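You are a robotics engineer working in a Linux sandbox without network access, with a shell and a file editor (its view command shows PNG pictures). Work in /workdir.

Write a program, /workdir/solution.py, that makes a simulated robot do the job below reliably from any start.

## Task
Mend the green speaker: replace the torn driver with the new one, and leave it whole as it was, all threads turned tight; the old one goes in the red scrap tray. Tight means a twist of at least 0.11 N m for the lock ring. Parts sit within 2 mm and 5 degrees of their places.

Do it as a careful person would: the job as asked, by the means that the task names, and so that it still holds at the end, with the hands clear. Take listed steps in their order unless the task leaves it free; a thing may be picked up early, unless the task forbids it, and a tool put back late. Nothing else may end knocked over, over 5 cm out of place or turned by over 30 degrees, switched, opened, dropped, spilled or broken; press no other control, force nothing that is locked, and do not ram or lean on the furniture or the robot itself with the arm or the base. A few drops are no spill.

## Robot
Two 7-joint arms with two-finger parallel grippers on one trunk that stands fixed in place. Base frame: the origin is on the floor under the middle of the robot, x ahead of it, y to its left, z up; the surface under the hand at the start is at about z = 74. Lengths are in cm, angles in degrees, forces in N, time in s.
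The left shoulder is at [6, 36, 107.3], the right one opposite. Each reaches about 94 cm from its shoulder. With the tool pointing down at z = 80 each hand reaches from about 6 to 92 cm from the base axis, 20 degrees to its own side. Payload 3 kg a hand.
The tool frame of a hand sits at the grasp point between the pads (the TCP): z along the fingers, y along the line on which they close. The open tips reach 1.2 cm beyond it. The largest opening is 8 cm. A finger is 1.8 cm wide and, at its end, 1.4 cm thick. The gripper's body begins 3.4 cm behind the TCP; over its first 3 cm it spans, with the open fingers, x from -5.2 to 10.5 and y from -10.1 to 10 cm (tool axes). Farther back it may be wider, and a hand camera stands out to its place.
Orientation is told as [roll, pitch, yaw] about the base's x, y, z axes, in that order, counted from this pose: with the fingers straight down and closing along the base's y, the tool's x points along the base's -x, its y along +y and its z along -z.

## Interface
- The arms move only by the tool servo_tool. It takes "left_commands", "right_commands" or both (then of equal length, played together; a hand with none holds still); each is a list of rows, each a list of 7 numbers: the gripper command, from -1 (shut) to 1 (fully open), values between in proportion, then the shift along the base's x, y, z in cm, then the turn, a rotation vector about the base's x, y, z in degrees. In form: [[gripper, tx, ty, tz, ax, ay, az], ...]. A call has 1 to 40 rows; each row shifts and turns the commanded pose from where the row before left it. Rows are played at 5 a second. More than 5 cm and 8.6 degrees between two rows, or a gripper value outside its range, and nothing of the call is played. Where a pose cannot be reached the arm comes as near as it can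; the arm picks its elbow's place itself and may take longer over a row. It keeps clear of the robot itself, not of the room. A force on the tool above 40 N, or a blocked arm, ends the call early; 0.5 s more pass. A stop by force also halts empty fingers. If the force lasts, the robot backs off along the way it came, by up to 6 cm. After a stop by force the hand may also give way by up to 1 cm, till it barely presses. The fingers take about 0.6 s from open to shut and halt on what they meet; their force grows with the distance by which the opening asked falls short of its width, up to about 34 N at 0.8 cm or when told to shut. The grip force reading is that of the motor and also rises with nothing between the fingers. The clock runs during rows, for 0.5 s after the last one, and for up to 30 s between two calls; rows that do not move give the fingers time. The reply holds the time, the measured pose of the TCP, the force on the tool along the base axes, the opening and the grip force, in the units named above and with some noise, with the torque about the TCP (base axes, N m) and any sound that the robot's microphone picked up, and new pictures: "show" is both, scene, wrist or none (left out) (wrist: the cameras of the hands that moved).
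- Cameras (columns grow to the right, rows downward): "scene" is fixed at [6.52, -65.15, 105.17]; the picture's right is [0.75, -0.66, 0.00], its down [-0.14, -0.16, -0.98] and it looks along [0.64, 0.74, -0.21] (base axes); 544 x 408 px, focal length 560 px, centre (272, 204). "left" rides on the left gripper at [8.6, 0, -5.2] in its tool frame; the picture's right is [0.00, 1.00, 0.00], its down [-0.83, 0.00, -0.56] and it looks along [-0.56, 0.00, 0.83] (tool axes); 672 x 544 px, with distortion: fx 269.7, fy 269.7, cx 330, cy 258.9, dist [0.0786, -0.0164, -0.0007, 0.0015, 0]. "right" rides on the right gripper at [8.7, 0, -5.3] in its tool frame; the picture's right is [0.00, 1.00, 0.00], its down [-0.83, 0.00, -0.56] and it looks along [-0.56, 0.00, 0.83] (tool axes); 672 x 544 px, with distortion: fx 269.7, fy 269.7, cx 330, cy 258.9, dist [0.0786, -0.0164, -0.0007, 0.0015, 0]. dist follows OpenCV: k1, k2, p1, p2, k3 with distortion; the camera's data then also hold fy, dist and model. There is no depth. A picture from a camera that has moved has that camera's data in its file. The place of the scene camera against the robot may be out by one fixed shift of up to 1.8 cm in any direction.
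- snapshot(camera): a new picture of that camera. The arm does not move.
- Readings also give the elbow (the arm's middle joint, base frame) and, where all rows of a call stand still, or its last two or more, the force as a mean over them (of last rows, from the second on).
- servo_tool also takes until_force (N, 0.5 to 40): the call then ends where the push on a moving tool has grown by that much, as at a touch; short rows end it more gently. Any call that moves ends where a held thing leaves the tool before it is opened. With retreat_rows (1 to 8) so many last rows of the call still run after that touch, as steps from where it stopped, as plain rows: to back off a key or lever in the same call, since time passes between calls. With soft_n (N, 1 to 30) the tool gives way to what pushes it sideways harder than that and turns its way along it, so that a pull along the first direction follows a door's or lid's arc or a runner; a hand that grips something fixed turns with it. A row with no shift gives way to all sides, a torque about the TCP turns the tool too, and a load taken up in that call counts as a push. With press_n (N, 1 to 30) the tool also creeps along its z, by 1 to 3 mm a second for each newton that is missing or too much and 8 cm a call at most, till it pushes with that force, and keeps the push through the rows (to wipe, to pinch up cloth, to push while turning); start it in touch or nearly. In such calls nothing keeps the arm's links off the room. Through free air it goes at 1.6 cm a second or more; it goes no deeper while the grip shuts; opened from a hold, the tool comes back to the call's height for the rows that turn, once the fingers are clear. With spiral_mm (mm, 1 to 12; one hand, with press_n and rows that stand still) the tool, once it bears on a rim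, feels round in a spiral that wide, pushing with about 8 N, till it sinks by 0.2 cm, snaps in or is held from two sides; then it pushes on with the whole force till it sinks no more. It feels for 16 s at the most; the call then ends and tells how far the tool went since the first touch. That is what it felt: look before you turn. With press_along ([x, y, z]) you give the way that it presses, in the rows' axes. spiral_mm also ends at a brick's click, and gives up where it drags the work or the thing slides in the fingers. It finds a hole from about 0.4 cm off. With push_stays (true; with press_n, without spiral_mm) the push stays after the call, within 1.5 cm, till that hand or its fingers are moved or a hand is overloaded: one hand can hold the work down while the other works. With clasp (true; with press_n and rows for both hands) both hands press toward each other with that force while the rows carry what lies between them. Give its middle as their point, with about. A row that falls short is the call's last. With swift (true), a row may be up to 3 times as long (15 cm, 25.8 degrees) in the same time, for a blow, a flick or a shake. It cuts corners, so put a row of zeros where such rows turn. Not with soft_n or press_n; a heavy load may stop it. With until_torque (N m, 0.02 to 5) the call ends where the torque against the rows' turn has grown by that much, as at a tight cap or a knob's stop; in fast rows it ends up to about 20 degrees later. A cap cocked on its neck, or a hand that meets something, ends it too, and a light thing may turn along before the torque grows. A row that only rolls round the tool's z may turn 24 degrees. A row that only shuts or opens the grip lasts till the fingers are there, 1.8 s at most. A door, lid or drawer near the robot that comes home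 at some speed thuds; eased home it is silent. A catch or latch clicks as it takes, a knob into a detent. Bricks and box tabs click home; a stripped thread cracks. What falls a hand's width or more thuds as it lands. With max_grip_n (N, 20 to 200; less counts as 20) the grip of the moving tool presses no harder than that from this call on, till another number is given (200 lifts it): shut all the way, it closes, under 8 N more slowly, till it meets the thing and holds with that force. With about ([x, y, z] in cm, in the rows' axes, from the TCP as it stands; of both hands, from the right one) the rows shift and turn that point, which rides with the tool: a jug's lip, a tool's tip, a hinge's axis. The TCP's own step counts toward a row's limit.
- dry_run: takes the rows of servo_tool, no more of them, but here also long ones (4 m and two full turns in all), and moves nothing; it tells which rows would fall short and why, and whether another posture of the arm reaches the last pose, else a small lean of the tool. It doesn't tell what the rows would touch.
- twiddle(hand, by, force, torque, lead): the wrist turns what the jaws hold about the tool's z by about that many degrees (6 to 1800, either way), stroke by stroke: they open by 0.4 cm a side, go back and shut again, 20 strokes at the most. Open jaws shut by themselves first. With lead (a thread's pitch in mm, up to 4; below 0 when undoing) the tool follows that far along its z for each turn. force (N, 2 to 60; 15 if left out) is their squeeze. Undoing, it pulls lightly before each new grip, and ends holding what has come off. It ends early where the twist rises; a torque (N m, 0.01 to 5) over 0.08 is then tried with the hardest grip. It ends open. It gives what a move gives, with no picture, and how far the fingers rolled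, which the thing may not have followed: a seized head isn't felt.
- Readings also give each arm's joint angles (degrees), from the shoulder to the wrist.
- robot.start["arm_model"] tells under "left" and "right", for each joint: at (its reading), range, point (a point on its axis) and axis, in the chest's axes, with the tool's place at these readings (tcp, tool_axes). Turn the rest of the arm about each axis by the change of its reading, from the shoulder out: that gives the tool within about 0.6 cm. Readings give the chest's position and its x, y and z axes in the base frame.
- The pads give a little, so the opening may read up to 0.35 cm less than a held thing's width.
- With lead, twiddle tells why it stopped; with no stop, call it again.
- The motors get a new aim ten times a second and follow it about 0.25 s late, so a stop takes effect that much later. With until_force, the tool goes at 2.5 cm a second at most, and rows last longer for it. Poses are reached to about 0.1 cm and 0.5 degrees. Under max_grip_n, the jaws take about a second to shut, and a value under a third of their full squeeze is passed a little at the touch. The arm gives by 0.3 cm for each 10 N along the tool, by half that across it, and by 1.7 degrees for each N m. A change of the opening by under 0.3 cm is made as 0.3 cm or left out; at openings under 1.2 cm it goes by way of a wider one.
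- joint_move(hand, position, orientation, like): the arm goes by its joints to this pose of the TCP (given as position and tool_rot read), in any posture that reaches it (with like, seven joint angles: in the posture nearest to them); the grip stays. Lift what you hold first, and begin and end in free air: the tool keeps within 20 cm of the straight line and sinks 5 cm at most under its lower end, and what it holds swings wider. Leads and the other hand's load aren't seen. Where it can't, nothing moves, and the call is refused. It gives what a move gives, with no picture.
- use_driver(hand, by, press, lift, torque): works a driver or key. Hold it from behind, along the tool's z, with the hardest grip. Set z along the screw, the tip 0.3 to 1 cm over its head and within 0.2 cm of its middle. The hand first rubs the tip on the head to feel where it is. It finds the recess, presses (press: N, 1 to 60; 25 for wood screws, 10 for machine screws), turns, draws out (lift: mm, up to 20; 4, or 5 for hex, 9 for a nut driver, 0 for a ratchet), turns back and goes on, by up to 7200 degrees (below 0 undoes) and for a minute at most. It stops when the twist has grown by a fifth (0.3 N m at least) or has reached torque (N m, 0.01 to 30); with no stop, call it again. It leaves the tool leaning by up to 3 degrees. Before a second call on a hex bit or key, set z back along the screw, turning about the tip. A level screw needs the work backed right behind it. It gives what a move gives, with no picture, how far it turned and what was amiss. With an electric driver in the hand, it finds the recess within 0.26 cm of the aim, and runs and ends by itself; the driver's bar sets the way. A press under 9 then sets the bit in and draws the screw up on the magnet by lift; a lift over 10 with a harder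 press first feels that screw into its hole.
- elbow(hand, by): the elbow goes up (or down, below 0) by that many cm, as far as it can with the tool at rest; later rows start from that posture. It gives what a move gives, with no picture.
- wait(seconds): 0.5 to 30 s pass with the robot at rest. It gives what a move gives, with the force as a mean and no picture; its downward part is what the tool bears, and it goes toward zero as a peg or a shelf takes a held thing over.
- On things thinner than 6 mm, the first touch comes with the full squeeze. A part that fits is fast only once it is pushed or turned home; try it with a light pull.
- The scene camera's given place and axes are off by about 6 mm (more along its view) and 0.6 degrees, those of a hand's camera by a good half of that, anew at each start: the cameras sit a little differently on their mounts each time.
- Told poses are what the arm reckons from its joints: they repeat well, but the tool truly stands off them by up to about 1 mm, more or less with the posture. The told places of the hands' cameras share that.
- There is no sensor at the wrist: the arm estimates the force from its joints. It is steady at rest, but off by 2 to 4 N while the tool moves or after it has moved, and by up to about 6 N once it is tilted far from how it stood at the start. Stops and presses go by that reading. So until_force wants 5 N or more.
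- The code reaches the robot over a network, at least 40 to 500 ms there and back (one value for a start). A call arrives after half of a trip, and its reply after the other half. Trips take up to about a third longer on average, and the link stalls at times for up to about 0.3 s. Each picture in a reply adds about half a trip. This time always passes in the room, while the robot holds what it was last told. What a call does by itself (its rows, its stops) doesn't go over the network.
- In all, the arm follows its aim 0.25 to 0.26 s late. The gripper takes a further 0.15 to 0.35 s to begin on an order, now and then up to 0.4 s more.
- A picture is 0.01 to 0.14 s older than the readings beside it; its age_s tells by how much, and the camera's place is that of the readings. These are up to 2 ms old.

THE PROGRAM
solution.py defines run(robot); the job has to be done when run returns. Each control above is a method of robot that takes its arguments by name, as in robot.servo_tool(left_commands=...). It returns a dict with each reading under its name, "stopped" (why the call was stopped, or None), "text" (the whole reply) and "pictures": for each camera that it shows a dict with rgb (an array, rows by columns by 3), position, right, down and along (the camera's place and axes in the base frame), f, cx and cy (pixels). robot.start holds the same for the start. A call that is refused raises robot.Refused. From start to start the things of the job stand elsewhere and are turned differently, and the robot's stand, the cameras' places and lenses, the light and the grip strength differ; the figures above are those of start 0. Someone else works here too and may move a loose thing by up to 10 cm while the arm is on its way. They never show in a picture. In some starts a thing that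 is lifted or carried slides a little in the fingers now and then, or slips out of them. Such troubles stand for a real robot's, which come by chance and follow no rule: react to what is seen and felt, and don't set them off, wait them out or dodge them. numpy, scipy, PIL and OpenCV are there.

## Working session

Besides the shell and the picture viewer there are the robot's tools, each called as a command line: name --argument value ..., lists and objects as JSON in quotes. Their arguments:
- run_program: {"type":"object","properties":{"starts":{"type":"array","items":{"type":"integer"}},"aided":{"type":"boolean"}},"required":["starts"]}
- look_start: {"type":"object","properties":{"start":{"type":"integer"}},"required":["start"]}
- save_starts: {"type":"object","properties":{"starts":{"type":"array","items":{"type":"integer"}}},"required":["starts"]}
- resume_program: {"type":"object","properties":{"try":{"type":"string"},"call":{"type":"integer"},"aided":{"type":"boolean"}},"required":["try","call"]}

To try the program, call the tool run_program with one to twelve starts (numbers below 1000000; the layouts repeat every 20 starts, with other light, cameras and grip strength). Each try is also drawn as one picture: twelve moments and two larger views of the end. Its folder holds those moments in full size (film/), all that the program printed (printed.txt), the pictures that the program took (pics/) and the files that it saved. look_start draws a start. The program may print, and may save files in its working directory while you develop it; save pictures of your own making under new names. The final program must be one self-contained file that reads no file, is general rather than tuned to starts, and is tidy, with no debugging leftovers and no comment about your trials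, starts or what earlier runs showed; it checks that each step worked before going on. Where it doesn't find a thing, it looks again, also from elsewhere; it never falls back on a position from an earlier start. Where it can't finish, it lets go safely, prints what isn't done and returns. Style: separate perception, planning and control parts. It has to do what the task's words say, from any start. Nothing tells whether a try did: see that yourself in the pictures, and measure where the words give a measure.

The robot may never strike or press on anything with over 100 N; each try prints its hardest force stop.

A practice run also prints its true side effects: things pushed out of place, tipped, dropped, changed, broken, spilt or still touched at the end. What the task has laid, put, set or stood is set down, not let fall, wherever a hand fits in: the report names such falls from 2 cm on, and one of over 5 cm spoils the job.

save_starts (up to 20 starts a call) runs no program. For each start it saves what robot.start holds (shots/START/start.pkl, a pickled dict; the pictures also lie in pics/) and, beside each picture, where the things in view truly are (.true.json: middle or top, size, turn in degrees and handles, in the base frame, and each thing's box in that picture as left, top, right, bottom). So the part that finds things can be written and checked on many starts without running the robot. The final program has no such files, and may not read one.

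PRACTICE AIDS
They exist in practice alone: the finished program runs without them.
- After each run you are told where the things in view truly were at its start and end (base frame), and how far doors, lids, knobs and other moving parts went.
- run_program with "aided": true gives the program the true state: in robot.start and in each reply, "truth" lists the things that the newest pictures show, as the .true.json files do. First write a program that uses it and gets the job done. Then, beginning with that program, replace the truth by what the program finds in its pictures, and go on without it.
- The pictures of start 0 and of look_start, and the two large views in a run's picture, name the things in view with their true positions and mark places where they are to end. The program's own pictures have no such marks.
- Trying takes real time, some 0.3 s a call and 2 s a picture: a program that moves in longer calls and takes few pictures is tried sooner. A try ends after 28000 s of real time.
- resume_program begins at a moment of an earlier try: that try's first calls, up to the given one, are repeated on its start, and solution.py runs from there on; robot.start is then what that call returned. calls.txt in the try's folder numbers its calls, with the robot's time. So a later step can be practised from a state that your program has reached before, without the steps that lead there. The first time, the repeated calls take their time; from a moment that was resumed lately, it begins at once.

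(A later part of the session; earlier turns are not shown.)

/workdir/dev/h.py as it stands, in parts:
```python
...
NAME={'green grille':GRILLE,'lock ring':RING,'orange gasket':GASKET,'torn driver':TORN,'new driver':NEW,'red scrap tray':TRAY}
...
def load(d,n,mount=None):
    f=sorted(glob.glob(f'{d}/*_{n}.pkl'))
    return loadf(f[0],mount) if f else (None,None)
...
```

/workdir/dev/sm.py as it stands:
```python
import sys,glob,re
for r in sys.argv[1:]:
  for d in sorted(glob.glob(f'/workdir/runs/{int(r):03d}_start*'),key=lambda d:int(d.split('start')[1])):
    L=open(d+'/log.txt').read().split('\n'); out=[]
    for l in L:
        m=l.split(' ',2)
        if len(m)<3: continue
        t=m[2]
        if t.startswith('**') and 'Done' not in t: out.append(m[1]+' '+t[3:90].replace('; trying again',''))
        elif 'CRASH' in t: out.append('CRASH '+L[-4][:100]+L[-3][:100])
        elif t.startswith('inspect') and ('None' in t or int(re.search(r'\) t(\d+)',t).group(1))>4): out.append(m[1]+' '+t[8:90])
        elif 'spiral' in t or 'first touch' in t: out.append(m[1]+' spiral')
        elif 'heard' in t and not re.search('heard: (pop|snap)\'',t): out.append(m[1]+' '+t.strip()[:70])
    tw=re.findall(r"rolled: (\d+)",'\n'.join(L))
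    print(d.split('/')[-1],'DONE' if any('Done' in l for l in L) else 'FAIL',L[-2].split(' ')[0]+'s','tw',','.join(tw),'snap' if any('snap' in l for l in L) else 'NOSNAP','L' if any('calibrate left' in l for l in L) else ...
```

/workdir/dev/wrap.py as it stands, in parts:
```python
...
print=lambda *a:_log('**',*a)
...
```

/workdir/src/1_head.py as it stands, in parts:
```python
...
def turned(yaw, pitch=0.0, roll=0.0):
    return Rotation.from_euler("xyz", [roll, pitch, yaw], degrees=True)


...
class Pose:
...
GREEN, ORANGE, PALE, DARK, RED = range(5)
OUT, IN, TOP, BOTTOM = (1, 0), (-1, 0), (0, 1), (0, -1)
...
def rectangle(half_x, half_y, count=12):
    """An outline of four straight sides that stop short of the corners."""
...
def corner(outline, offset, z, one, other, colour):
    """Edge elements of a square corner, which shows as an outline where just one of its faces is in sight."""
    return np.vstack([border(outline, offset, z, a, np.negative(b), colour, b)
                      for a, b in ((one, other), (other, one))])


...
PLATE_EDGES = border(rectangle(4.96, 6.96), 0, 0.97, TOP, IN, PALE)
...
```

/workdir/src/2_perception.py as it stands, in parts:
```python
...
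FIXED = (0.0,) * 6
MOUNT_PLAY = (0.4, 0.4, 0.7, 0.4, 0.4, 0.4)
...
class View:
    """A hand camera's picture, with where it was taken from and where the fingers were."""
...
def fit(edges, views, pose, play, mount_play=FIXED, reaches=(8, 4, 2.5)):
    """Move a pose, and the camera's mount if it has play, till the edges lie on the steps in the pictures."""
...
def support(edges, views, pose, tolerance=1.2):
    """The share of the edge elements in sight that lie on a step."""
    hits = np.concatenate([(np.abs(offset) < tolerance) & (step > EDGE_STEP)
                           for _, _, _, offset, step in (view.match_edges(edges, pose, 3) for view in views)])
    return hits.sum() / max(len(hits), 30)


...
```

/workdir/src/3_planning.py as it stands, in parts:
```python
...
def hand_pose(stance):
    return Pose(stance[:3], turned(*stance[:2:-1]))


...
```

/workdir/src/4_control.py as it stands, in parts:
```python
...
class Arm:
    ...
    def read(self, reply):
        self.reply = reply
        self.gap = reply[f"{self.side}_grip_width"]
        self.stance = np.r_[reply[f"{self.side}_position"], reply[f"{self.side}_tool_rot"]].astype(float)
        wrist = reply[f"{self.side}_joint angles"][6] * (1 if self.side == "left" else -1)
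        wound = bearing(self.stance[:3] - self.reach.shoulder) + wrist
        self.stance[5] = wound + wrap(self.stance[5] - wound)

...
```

run_program --starts '[1,4,9,12,14,16]' --aided true

```text
start 1: the program ran to its end; ended at 526 s after 226 calls; force stops 0; side effects: none; picture: runs/035_start1/film.png
truly, at the start (base frame, cm): new driver middle [57.2, -11.6, 75.3], turned 22.0 degrees; green grille middle [54.5, 2.0, 79.0], turned -90.0 degrees; scrap top [62.5, 19.0, 74.4], turned -90.0 degrees; red plug middle [45.0, 25.2, 74.5], turned -180.0 degrees; red plug middle [49.0, 26.0, 74.5], turned -180.0 degrees; red plug middle [53.0, 25.6, 74.5], turned -180.0 degrees; red scrap tray middle [62.5, 19.0, 75.5], turned -90.0 degrees; red audio lead middle [45.0, 40.6, 74.2]; red audio lead middle [49.0, 41.4, 74.2]; red audio lead middle [53.0, 41.0, 74.2]; red plug middle [45.0, 56.0, 74.5], turned 0.0 degrees; red plug middle [49.0, 56.8, 74.5], turned 0.0 degrees; red plug middle [53.0, 56.4, 74.5], turned 0.0 degrees
truly, at the end (base frame, cm): new driver middle [54.5, 2.1, 77.9], turned 26.0 degrees; green grille middle [54.5, 2.0, 79.0], turned -90.0 degrees; scrap top [62.5, 19.0, 74.4], turned -90.0 degrees; red plug middle [45.0, 56.0, 74.5], turned 0.0 degrees; red audio lead middle [45.0, 40.6, 74.2]; red audio lead middle [49.0, 41.4, 74.2]; red plug middle [49.0, 56.8, 74.5], turned 0.0 degrees; slim white plug middle [47.0, 61.4, 74.4], turned -180.0 degrees; red audio lead middle [53.0, 41.0, 74.2]; red plug middle [53.0, 56.4, 74.5], turned 0.0 degrees; slim white plug middle [51.0, 61.8, 74.4], turned -180.0 degrees; red plug middle [45.0, 25.2, 74.5], turned -180.0 degrees; small red speaker middle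 [61.0, -63.5, 77.3], turned -94.0 degrees; red plug middle [49.0, 26.0, 74.5], turned -180.0 degrees; red plug middle [53.0, 25.6, 74.5], turned -180.0 degrees

start 4: the program ran to its end; ended at 465 s after 227 calls; force stops 0; side effects: none; picture: runs/035_start4/film.png
truly, at the start (base frame, cm): new driver middle [56.0, -30.1, 75.3], turned 36.0 degrees; green grille middle [54.5, -13.0, 79.0], turned -90.0 degrees; scrap top [62.5, 4.0, 74.4], turned -90.0 degrees; red plug middle [45.0, 10.2, 74.5], turned 180.0 degrees; red plug middle [49.0, 11.0, 74.5], turned 180.0 degrees; red plug middle [53.0, 10.6, 74.5], turned 180.0 degrees; red scrap tray middle [62.5, 4.0, 75.5], turned -90.0 degrees; red audio lead middle [45.0, 25.6, 74.2]; red audio lead middle [49.0, 26.4, 74.2]; red audio lead middle [53.0, 26.0, 74.2]
truly, at the end (base frame, cm): new driver middle [54.4, -13.0, 77.9], turned 38.0 degrees; green grille middle [54.5, -13.0, 79.0], turned -90.0 degrees; torn driver middle [62.4, 4.1, 75.7], turned -92.0 degrees; scrap top [62.5, 4.0, 74.4], turned -90.0 degrees; slim white plug middle [43.0, 47.0, 74.4], turned 180.0 degrees; slim white plug middle [47.0, 46.4, 74.4], turned 180.0 degrees; red plug middle [45.0, 41.0, 74.5], turned 0.0 degrees; red plug middle [49.0, 41.8, 74.5], turned 0.0 degrees; slim white plug middle [51.0, 46.8, 74.4], turned 180.0 degrees; red plug middle [53.0, 41.4, 74.5], turned 0.0 degrees; red audio lead middle [45.0, 25.6, 74.2]; red audio lead middle [49.0, 26.4, 74.2]; red audio lead middle [53.0, 26.0, 74.2]

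start 9: the program ran to its end; ended at 645 s after 257 calls; force stops 0; side effects: none; picture: runs/035_start9/film.png
truly, at the start (base frame, cm): new driver middle [61.1, -18.7, 75.3], turned 45.0 degrees; green grille middle [64.5, -8.0, 79.0], turned -90.0 degrees; scrap top [72.5, 9.0, 74.4], turned -90.0 degrees; red plug middle [63.0, 15.6, 74.5], turned -180.0 degrees; red audio lead middle [63.0, 31.0, 74.2]; red plug middle [59.0, 16.0, 74.5], turned -180.0 degrees; red audio lead middle [59.0, 31.4, 74.2]; red audio lead middle [55.0, 30.6, 74.2]; red plug middle [55.0, 15.2, 74.5], turned -180.0 degrees; red scrap tray middle [72.5, 9.0, 75.5], turned -90.0 degrees; red plug middle [63.0, 46.4, 74.5], turned 0.0 degrees; red plug middle [59.0, 46.8, 74.5], turned 0.0 degrees; red plug middle [55.0, 46.0, 74.5], turned 0.0 degrees; slim white plug middle [61.0, 51.8, 74.4], turned -180.0 degrees; slim white plug middle [57.0, 51.4, 74.4], turned -180.0 degrees; slim white plug middle [53.0, 52.0, 74.4], turned -180.0 degrees
truly, at the end (base frame, cm): lock ring middle [64.5, -8.0, 78.9], turned -132.0 degrees; green grille middle [64.5, -8.0, 79.0], turned -90.0 degrees; torn driver middle [72.6, 8.8, 75.7], turned -86.0 degrees; scrap top [72.5, 9.0, 74.4], turned -90.0 degrees; slim white plug middle [53.0, 52.0, 74.4], turned -180.0 degrees; red plug middle [55.0, 46.0, 74.5], turned 0.0 degrees; slim white plug middle [57.0, 51.4, 74.4], turned -180.0 degrees; red plug middle [59.0, 46.8, 74.5], turned 0.0 degrees; slim white plug middle [61.0, 51.8, 74.4], turned -180.0 degrees; red plug middle [63.0, 46.4, 74.5], turned 0.0 degrees; red audio lead middle [55.0, 30.6, 74.2]; red audio lead middle [59.0, 31.4, 74.2]; red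 audio lead middle [63.0, 31.0, 74.2]

start 12: the program ran to its end; ended at 337 s after 160 calls; force stops 0; side effects: none; picture: runs/035_start12/film.png
truly, at the start (base frame, cm): new driver middle [82.4, -11.8, 75.3], turned 5.0 degrees; green grille middle [74.5, -13.0, 79.0], turned -90.0 degrees; scrap top [82.5, 4.0, 74.4], turned -90.0 degrees; red plug middle [65.0, 10.2, 74.5], turned 180.0 degrees; red audio lead middle [65.0, 25.6, 74.2]; red plug middle [69.0, 11.0, 74.5], turned 180.0 degrees; red audio lead middle [69.0, 26.4, 74.2]; red plug middle [73.0, 10.6, 74.5], turned 180.0 degrees; red audio lead middle [73.0, 26.0, 74.2]; red plug middle [65.0, 41.0, 74.5], turned 0.0 degrees; red plug middle [69.0, 41.8, 74.5], turned 0.0 degrees; red scrap tray middle [82.5, 4.0, 75.5], turned -90.0 degrees; slim white plug middle [63.0, 47.0, 74.4], turned 180.0 degrees; red plug middle [73.0, 41.4, 74.5], turned 0.0 degrees; slim white plug middle [67.0, 46.4, 74.4], turned 180.0 degrees
truly, at the end (base frame, cm): new driver middle [81.7, -15.9, 75.3], turned -113.0 degrees; orange gasket middle [66.7, -26.2, 74.2], turned -89.0 degrees; lock ring middle [65.4, -3.1, 74.8], turned 89.0 degrees; green grille middle [64.5, -15.1, 75.1], turned -90.0 degrees; torn driver middle [81.0, 1.9, 75.7], turned 44.0 degrees; scrap top [82.5, 4.0, 74.4], turned -90.0 degrees; red scrap tray middle [82.5, 4.0, 75.5], turned -90.0 degrees; red plug middle [65.0, 10.2, 74.5], turned 180.0 degrees; red plug middle [73.0, 10.6, 74.5], turned 180.0 degrees; red plug middle [69.0, 11.0, 74.5], turned 180.0 degrees; leaflet middle [105.5, -1.8, 87.3], turned -101.0 degrees; slim white plug middle [63.0, 47.0, 74.4], turned 180.0 degrees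; red plug middle [65.0, 41.0, 74.5], turned 0.0 degrees; slim white plug middle [67.0, 46.4, 74.4], turned 180.0 degrees; red plug middle [69.0, 41.8, 74.5], turned 0.0 degrees

start 14: the program ran to its end; ended at 715 s after 334 calls; force stops 0; side effects: none; picture: runs/035_start14/film.png
truly, at the start (base frame, cm): new driver middle [84.8, -3.0, 75.3], turned -139.0 degrees; green grille middle [74.5, -3.0, 79.0], turned -90.0 degrees; scrap top [82.5, 14.0, 74.4], turned -90.0 degrees; red plug middle [65.0, 20.2, 74.5], turned 180.0 degrees; red plug middle [69.0, 21.0, 74.5], turned 180.0 degrees; red plug middle [73.0, 20.6, 74.5], turned 180.0 degrees; red audio lead middle [65.0, 35.6, 74.2]; red audio lead middle [69.0, 36.4, 74.2]; red audio lead middle [73.0, 36.0, 74.2]; red scrap tray middle [82.5, 14.0, 75.5], turned -90.0 degrees
truly, at the end (base frame, cm): new driver middle [74.5, -3.0, 77.9], turned -19.0 degrees; orange gasket middle [74.5, -3.0, 79.2], turned -78.0 degrees; green grille middle [74.5, -3.0, 79.0], turned -90.0 degrees; torn driver middle [81.0, 16.2, 75.7], turned 66.0 degrees; scrap top [82.5, 14.0, 74.4], turned -90.0 degrees; slim white plug middle [63.0, 57.0, 74.4], turned 180.0 degrees; red plug middle [65.0, 51.0, 74.5], turned 0.0 degrees; red audio lead middle [65.0, 35.6, 74.2]; slim white plug middle [67.0, 56.4, 74.4], turned 180.0 degrees; red plug middle [69.0, 51.8, 74.5], turned 0.0 degrees

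start 16: the program ran to its end; ended at 544 s after 258 calls; force stops 0; side effects: none; picture: runs/035_start16/film.png
truly, at the start (base frame, cm): new driver middle [75.2, 1.9, 75.3], turned 105.0 degrees; green grille middle [64.5, 2.0, 79.0], turned -90.0 degrees; scrap top [72.5, 19.0, 74.4], turned -90.0 degrees; red plug middle [55.0, 25.2, 74.5], turned -180.0 degrees; red plug middle [59.0, 26.0, 74.5], turned -180.0 degrees; red audio lead middle [55.0, 40.6, 74.2]; red plug middle [63.0, 25.6, 74.5], turned -180.0 degrees; red audio lead middle [59.0, 41.4, 74.2]; red audio lead middle [63.0, 41.0, 74.2]; red scrap tray middle [72.5, 19.0, 75.5], turned -90.0 degrees; red plug middle [55.0, 56.0, 74.5], turned 0.0 degrees; red plug middle [59.0, 56.8, 74.5], turned 0.0 degrees; red plug middle [63.0, 56.4, 74.5], turned 0.0 degrees; slim white plug middle [57.0, 61.4, 74.4], turned -180.0 degrees; slim white plug middle [53.0, 62.0, 74.4], turned -180.0 degrees; slim white plug middle [61.0, 61.8, 74.4], turned -180.0 degrees
truly, at the end (base frame, cm): new driver middle [64.5, 2.0, 77.9], turned 105.0 degrees; orange gasket middle [64.5, 2.1, 79.2], turned -97.0 degrees; lock ring middle [64.5, 2.0, 78.9], turned -24.0 degrees; green grille middle [64.5, 2.0, 79.0], turned -90.0 degrees; torn driver middle [72.5, 19.1, 75.7], turned -95.0 degrees; scrap top [72.5, 19.0, 74.4], turned -90.0 degrees; red plug middle [55.0, 56.0, 74.5], turned 0.0 degrees; red audio lead middle [55.0, 40.6, 74.2]; slim white plug middle [53.0, 62.0, 74.4], turned -180.0 degrees; red audio lead middle [59.0, 41.4, 74.2]; red plug middle [59.0, 56.8, 74.5], turned 0.0 degrees; slim white plug middle [57.0, 61.4, 74.4], turned -180.0 degrees; red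 audio lead middle [63.0, 41.0, 74.2]; red plug middle [63.0, 56.4, 74.5], turned 0.0 degrees; slim white plug middle [61.0, 61.8, 74.4], turned -180.0 degrees; red plug middle [55.0, 25.2, 74.5], turned -180.0 degrees
```

```bash
cd /workdir; python3 dev/sm.py 35
```

```text
035_start1 DONE 526s tw 814 snap  #190 spiral
035_start4 DONE 465s tw 755 snap  
035_start9 DONE 645s tw 1000,369 snap L #222 spiral
035_start12 FAIL 337s tw  snap  #133 new driver: stopped in row 3 (right hand): the held thing left the tool; the commanded ; #146 new driver None | true (7.2,-2.9,1.3) t180; #158 new driver (6.43,14.94,2.38) t155 y174 s0.54 | true (7.2,-2.9,1.3) t180; #160 Stopped: no hand can get at the new driver. Not done: seat the new driver, put the gask
035_start14 DONE 714s tw 821 snap L #114 torn driver: the camera's calibration does not fit its pictures; #123 torn driver (-0.22,-0.03,4.25) t5 y0 s0.69 | true (0.0,0.0,3.9) t0; #152 torn driver: the tray was moved; #201 new driver: the new driver hangs askew in the fingers; #244 gasket: the gasket was moved
035_start16 DONE 544s tw 821 snap L #178 gasket: the fingers missed the gasket
```

```bash
cd /workdir && f(){ awk -v a=$2 -v b=$3 '{n=substr($2,2)+0} n>=a&&n<=b' runs/$1/log.txt | cut -c1-${4:-210}; echo; }; f 035_start9 205 232 300; f 035_start1 183 198 300;  f 035_start12 118 146; f 035_start14 100 250; f 035_start16 165 182
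```

```text
440 #210   grasp lock ring right (-7.83,11.15,1.79)(0,0,-1) gap 4.52 hold (0.04,-0.00,-0.99)
446 #214   load (-0.02,0.08,6.78) t0 y-6 hold (0.06,0.07,-1.02) s0.98 | true (0.0,0.1,6.8) t0
456 #221   touch +0.74 F(2,3,2) 
464 #222    ~ servo_t ['the right tool went since the first touch: [-0.28, -0.05, -0.5]', 'stopped in row 2 (right hand): it sank and bears again, or is held from two sides; the commanded pose is now the measured one'] (0,2,1)
464 #222   inserted (-0.36,-0.11,6.66)(-0,-0,-1)
531 #223    ~ twiddle ['fingers rolled: 1000.0', 'strokes: 7'] (1,1,1)
531 #223   twiddle (-0.04,-0.01,6.44)(0,0,-102) gap 6.93
583 #224    ~ twiddle ['fingers rolled: 369.0', 'strokes: 6', 'stopped: the twist at the wrist rose to the torque asked for'] (-0,2,0)
583 #224   twiddle (-0.00,-0.10,6.28)(-0,-0,-58) gap 6.91
585 #226   let go (0.01,-0.08,6.29)(-0,-0,-58)
592 #230 inspect lock ring (0.00,-0.00,4.85) t0 y2 s0.71 | true (0.0,0.0,4.9) t0

373 #186   load (0.08,-0.02,6.74) t0 y-10 hold (-0.02,0.05,-1.15) s0.99 | true (0.1,0.0,6.8) t0
378 #189   touch +0.74 F(-2,-2,-1) 
387 #190    ~ servo_t ['the right tool went since the first touch: [-0.09, -0.04, -0.88]', 'stopped in row 2 (right hand): it sank and bears again, or is held from two sides; the commanded pose is now the measured one'] (-2,1,-3)
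387 #190   inserted (-0.03,-0.03,6.40)(1,0,0)
461 #191    ~ twiddle ['fingers rolled: 814.0', 'strokes: 8', 'stopped: the twist at the wrist rose to the torque asked for'] (-0,0,-1)
461 #191   twiddle (-0.02,-0.07,5.92)(1,-1,63) gap 6.85
464 #193   let go (-0.03,-0.10,5.85)(1,-1,63)
471 #197 inspect lock ring (-0.00,-0.01,4.85) t0 y5 s0.74 | true (0.0,0.0,4.9) t0

268 #121 inspect torn driver (6.43,14.95,2.53) t0 y-8 s0.86 | true (6.5,14.9,1.7) t0
270 #123 inspect scrap tray (8.01,16.90,1.50) t0 y0 s0.61 | true (8.0,17.0,1.5) t0
273 #125 inspect new driver (7.82,1.24,2.13) t0 y-2 s0.91 | true (7.9,1.2,1.3) t0
288 #132   grasp new driver right (7.72,1.33,3.14)(0,10,150) gap 3.65 hold (0.03,0.00,-1.02)
289 #133    ~ servo_t ['stopped in row 3 (right hand): the held thing left the tool; the commanded pose is now the measured one'] (-1,-1,0)
289 #133 ** new driver: stopped in row 3 (right hand): the held thing left the tool; the commanded pose is now the measured one; trying again
313 #146 inspect new driver None | true (7.2,-2.9,1.3) t180

225 #100 inspect torn driver (-0.02,0.01,4.71) t0 y-0 s0.86 | true (0.0,0.0,3.9) t0
259 #114 ** torn driver: the camera's calibration does not fit its pictures; trying again
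277 #123 inspect torn driver (-0.22,-0.03,4.25) t5 y0 s0.69 | true (0.0,0.0,3.9) t0
283 #126 inspect scrap tray (7.54,16.98,1.50) t0 y-180 s0.88 | true (8.0,17.0,1.5) t0
304 #139 calibrate left (74.58,-3.01,73.96) y0.0 mount (0.37,0.38,-0.08,-0.03,0.47,0.15)
319 #147   grasp torn driver left (-0.23,0.03,5.24)(-0,5,-180) gap 3.75 hold (0.07,0.00,-0.99)
331 #152 ** torn driver: the tray was moved; trying again
341 #156   touch -0.41 F(-0,0,3) 
344 #158   let go (-9.07,13.99,2.70)(0,-0,0)
348 #162 inspect torn driver (-9.17,14.23,2.13) t0 y-0 s0.92 | true (-9.1,14.0,1.3) t0
351 #164 inspect scrap tray (7.93,17.19,1.50) t0 y-180 s0.62 | true (8.0,17.0,1.5) t0
370 #172   grasp torn driver left (-9.09,14.25,3.06)(-0,0,-0) gap 3.66 hold (-0.02,0.00,-0.93)
380 #177   touch -0.01 F(-1,0,1) 
382 #179   let go (6.54,19.26,3.50)(0,0,-30)
384 #181 inspect torn driver (6.46,19.43,2.53) t0 y-0 s0.93 | true (6.5,19.2,1.7) t0
386 #183 inspect scrap tray (7.96,17.17,1.50) t0 y-180 s0.62 | true (8.0,17.0,1.5) t0
400 #188 inspect new driver (10.34,-0.05,2.13) t0 y0 s0.90 | true (10.3,0.0,1.3) t0
419 #196   grasp new driver right (9.89,-0.06,3.03)(-0,30,180) gap 3.66 hold (0.03,0.00,-1.02)
432 #201   load (-0.13,0.41,8.10) t14 y125 hold (-0.57,0.07,-0.78) s0.40 | true (0.1,-0.1,6.8) t0
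432 #201 ** new driver: the new driver hangs askew in the fingers; trying again
445 #208   touch +0.65 F(-2,2,0) 
448 #210   let go (-1.56,-13.84,3.11)(0,42,-60)
459 #216 inspect new driver (-1.86,-12.96,2.13) t0 y-0 s0.94 | true (-1.9,-13.0,1.3) t0
469 #224   grasp new driver right (-1.91,-12.89,3.09)(0,0,0) gap 3.66 hold (0.04,-0.00,-0.96)
473 #227   load (0.04,-0.02,7.49) t0 y1 hold (0.06,-0.04,-1.01) s0.88 | true (0.0,0.0,6.7) t0
482 #230   touch -0.08 F(2,1,1) 
482 #230   inserted (-0.02,0.08,5.78)(0,0,0)
485 #232   let go (-0.07,0.06,5.79)(0,0,-0)
490 #237 inspect new driver (-0.03,0.04,4.75) t1 y0 s0.92 | true (0.0,0.1,3.9) t0
496 #240 inspect gasket (-9.03,5.96,0.20) t0 y4 s0.96 | true (-9.1,6.0,0.2) t0
500 #244 ** gasket: the gasket was moved; trying again
505 #248 inspect gasket (-6.81,11.33,0.20) t0 y0 s0.96 | true (-6.8,11.3,0.2) t0

339 #168 inspect new driver (0.00,-0.06,4.71) t1 y-0 s1.00 | true (0.0,0.0,3.9) t0
344 #171 inspect gasket (-0.97,-16.07,0.20) t0 y1 s0.94 | true (-0.9,-16.0,0.2) t0
352 #176   touch -0.22 F(1,0,3) 
354 #178 ** gasket: the fingers missed the gasket; trying again
358 #182 inspect gasket (6.05,-17.13,0.20) t0 y-3 s1.00 | true (6.1,-17.1,0.2) t0
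```

```bash
cd /workdir && cat >> dev/h.py <<'E'
import json
BY={t.name:t for t in NAME.values()}
def looks(run):
    L=pickle.load(open(f'/workdir/runs/{run}/looks.pkl','rb')); return {l['n']:l for l in L}
def view(run,n,L=None):
    l=(L or looks(run))[n]; f=glob.glob(f'/workdir/runs/{run}/pics/{n:03d}_{l["side"]}.png')[0]
    p=json.load(open(f[:-4]+'.json')); p['rgb']=cv2.imread(f)[...,::-1]
    v=View(p,l['mount'],hand_pose(l['stance']),l['gap']); v.l=l; v.poses={BY[k]:Pose(a,Rotation.from_rotvec(b)) for k,(a,b) in l['poses'].items()}
    v.speaker=l['S'] and Pose(l['S'][0],turned(l['S'][1])); return v
def mont(ims,cols,sc=0.75,f='view/a.png'):
    ims=[cv2.resize(i,None,fx=sc,fy=sc,interpolation=cv2.INTER_AREA) for i in ims]
    while len(ims)%cols: ims.append(ims[0]*0)
    cv2.imwrite(f,np.vstack([np.hstack(ims[i:i+cols]) for i in range(0,len(ims),cols)]))
E
cat > dev/v.py <<'E'
exec(open('/workdir/dev/h.py').read())
ims=[]
for a in sys.argv[3:]:
    run,ns=a.split(':'); L=looks(run)
    for n in ns.split(','):
        k=max(k for k in L if k<=int(n)); v=view(run,k,L); im=np.ascontiguousarray(v.rgb[...,::-1]).astype(np.uint8); cv2.putText(im,f'{run} #{k} {v.l["side"]}',(5,22),0,0.8,(0,255,255),2); ims.append(im)
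mont(ims,int(sys.argv[1]),float(sys.argv[2]))
E
python3 - <<'E'
import pickle
L=pickle.load(open('/workdir/runs/035_start14/looks.pkl','rb')); print([l['n'] for l in L if 100<l['n']<205])
E
ls runs/035_start14/pics | sed -n 40,44p; python3 dev/v.py 4 0.55 035_start14:108,112,114,152,201 035_start12:138,142,146
```

```text
[102, 108, 111, 114, 117, 119, 123, 126, 129, 132, 135, 139, 152, 162, 164, 167, 170, 175, 181, 183, 188, 194, 201]
094_right.png
107_right.json
107_right.png
116_right.json
116_right.pngTraceback (most recent call last):
  File "/workdir/dev/v.py", line 6, in <module>
    k=max(k for k in L if k<=int(n)); v=view(run,k,L); im=np.ascontiguousarray(v.rgb[...,::-1]).astype(np.uint8); cv2.putText(im,f'{run} #{k} {v.l["side"]}',(5,22),0,0.8,(0,255,255),2); ims.append(im)
                                        ~~~~^^^^^^^^^
  File "<string>", line 43, in view
IndexError: list index out of range
```

View /workdir/view/a.png

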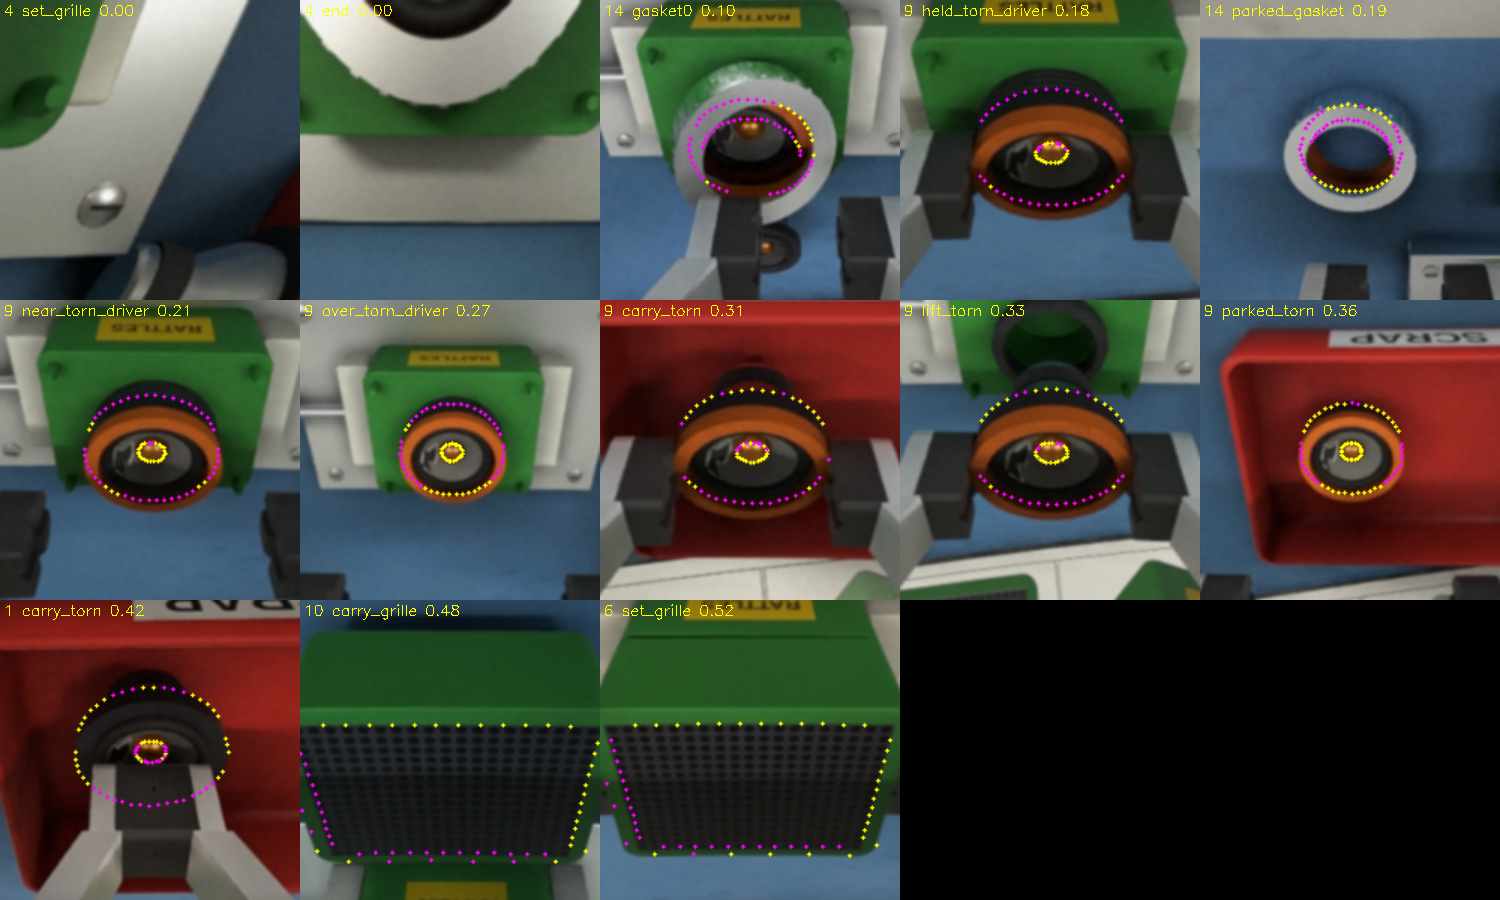

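```bash
cd /workdir && python3 - <<'E'
s=open('dev/h.py').read()
s=s.replace("""    l=(L or looks(run))[n]; f=glob.glob(f'/workdir/runs/{run}/pics/{n:03d}_{l["side"]}.png')[0]
""","""    L=L or looks(run); l=L[n]; F=sorted(glob.glob(f'/workdir/runs/{run}/pics/*.png'),key=lambda f:int(os.path.basename(f).split('_')[0])); f=F[len(F)-len(L)+sorted(L).index(n)]
""")
open('dev/h.py','w').write(s)
E
rm view/a.png; python3 dev/v.py 4 0.55 035_start14:108,112,114,152,201 035_start12:138,142,146
```

```text
(no output)
```

View /workdir/view/a.png

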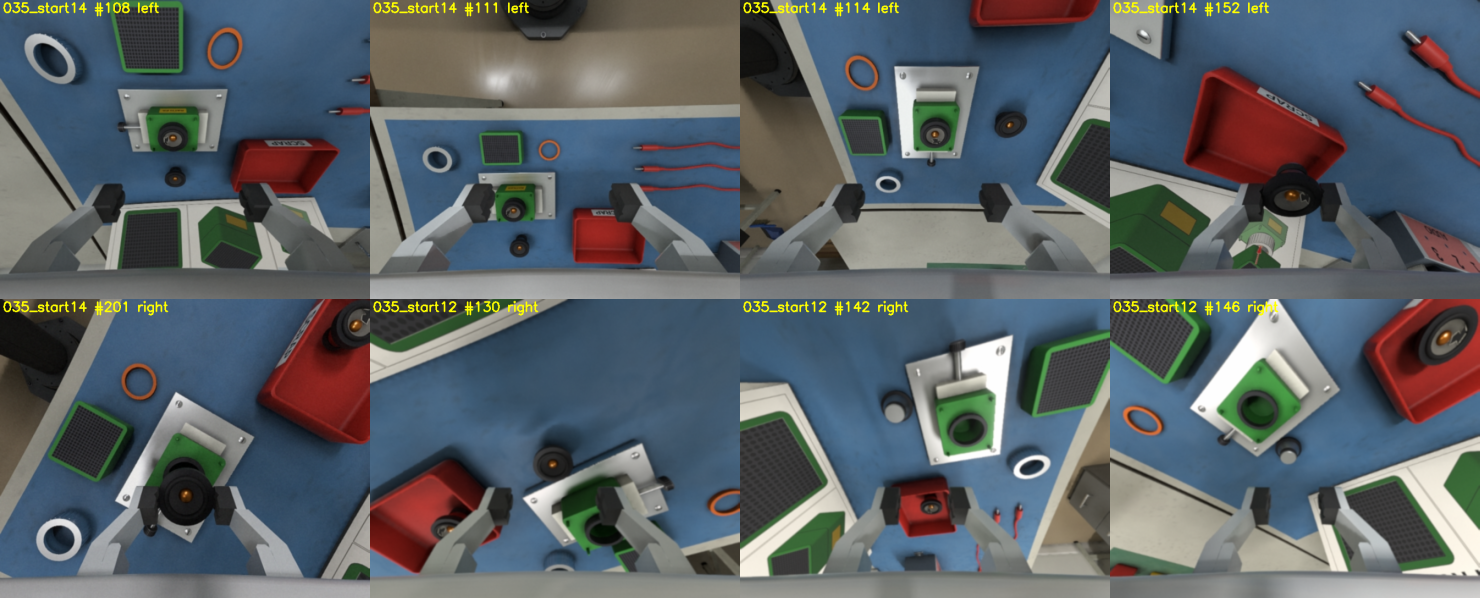

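```bash
cd /workdir && python3 - <<'E'
import pickle
o=pickle.load(open('/workdir/shots/0/start.pkl','rb')); m=o['arm_model']['right']
print({k:(v if k!='joints' else '') for k,v in m.items()})
for j in m['joints']: print(j)
print([j['range'] for j in o['arm_model']['left']['joints']])
E
cat > dev/t7.py <<'E'
exec(open('dev/h.py').read())
BOX=corner(rectangle(2.77,3.27),0,3.77,TOP,OUT,GREEN)
for run in ('035_start14','035_start9','035_start16'):
    L=looks(run); ks=[k for k in L if L[k]['side']=='left' and not L[k]['mount'].any()]
    for grp in ([ks[:3]]+([ks[-3:]] if len(ks)>3 else [])):
      for E in (PLATE_EDGES,np.vstack([PLATE_EDGES,BOX])):
        V=[view(run,k,L) for k in grp]; fit(E,V,V[0].speaker,FIXED,MOUNT_PLAY,(14,10,6,4,2.5))
        print(run,grp,V[0].mount,[round(support(E,[v],v.speaker),2) for v in V])
E
python3 dev/t7.py
```

```text
{'at': [7.05, -23.32, 5.44, 150.37, 2.7, 52.97, 10.39], 'range': [[-164.0, 164.0], [-99.0, 99.0], [-164.0, 164.0], [6.0, 174.0], [-164.0, 164.0], [-33.0, 179.0], [-209.0, 119.0]], 'point': [[6.0, -36.0, 0.0], [6.0, -36.0, 0.0], [-6.41, -37.53, 29.02], [0.98, -35.83, 32.27], [35.91, -29.02, 15.67], [35.91, -29.02, 15.67], [44.55, -27.43, 4.96]], 'axis': [[0.0, 0.0, 1.0], [-0.1227, 0.9924, 0.0], [-0.3928, -0.0486, 0.9183], [-0.2085, 0.9773, -0.0375], [0.7843, 0.1442, -0.6034], [-0.1808, 0.9835, 0.0001], [-0.0015, -0.0002, -1.0]], 'slides': [False, False, False, False, False, False, False], 'tcp': [44.54, -27.43, -5.04], 'tool_axes': [[-1.0, -0.0004, 0.0015], [-0.0004, 1.0, -0.0002], [-0.0015, -0.0002, -1.0]]}
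035_start14 [108, 111, 114] [ 0.33  0.46 -0.14 -0.18  0.38  0.19] [np.float64(0.33), np.float64(0.38), np.float64(0.9)]
035_start14 [108, 111, 114] [ 0.28  0.46 -0.14 -0.24  0.35 -0.11] [np.float64(0.44), np.float64(0.67), np.float64(0.73)]
035_start14 [132, 135, 139] [ 0.37  0.38 -0.08 -0.03  0.47  0.15] [np.float64(0.33), np.float64(0.32), np.float64(0.96)]
035_start14 [132, 135, 139] [ 0.31  0.38 -0.08 -0.05  0.4  -0.09] [np.float64(0.44), np.float64(0.67), np.float64(0.92)]
035_start9 [101, 104, 107] [ 0.26  0.28 -0.23 -0.09  0.13 -0.41] [np.float64(0.85), np.float64(0.74), np.float64(0.98)]
035_start9 [101, 104, 107] [ 0.25  0.25 -0.24 -0.    0.09 -0.44] [np.float64(0.86), np.float64(0.83), np.float64(0.99)]
035_start16 [107, 110, 114] [-0.24  0.12 -0.16 -0.24  0.27  0.15] [np.float64(0.83), np.float64(0.98), np.float64(0.52)]
035_start16 [107, 110, 114] [-0.38  0.05 -0.15 -0.08 -0.05 -0.01] [np.float64(0.86), np.float64(0.99), np.float64(0.4)]Traceback (most recent call last):
  File "<stdin>", line 4, in <module>
KeyError: 'joints'
```

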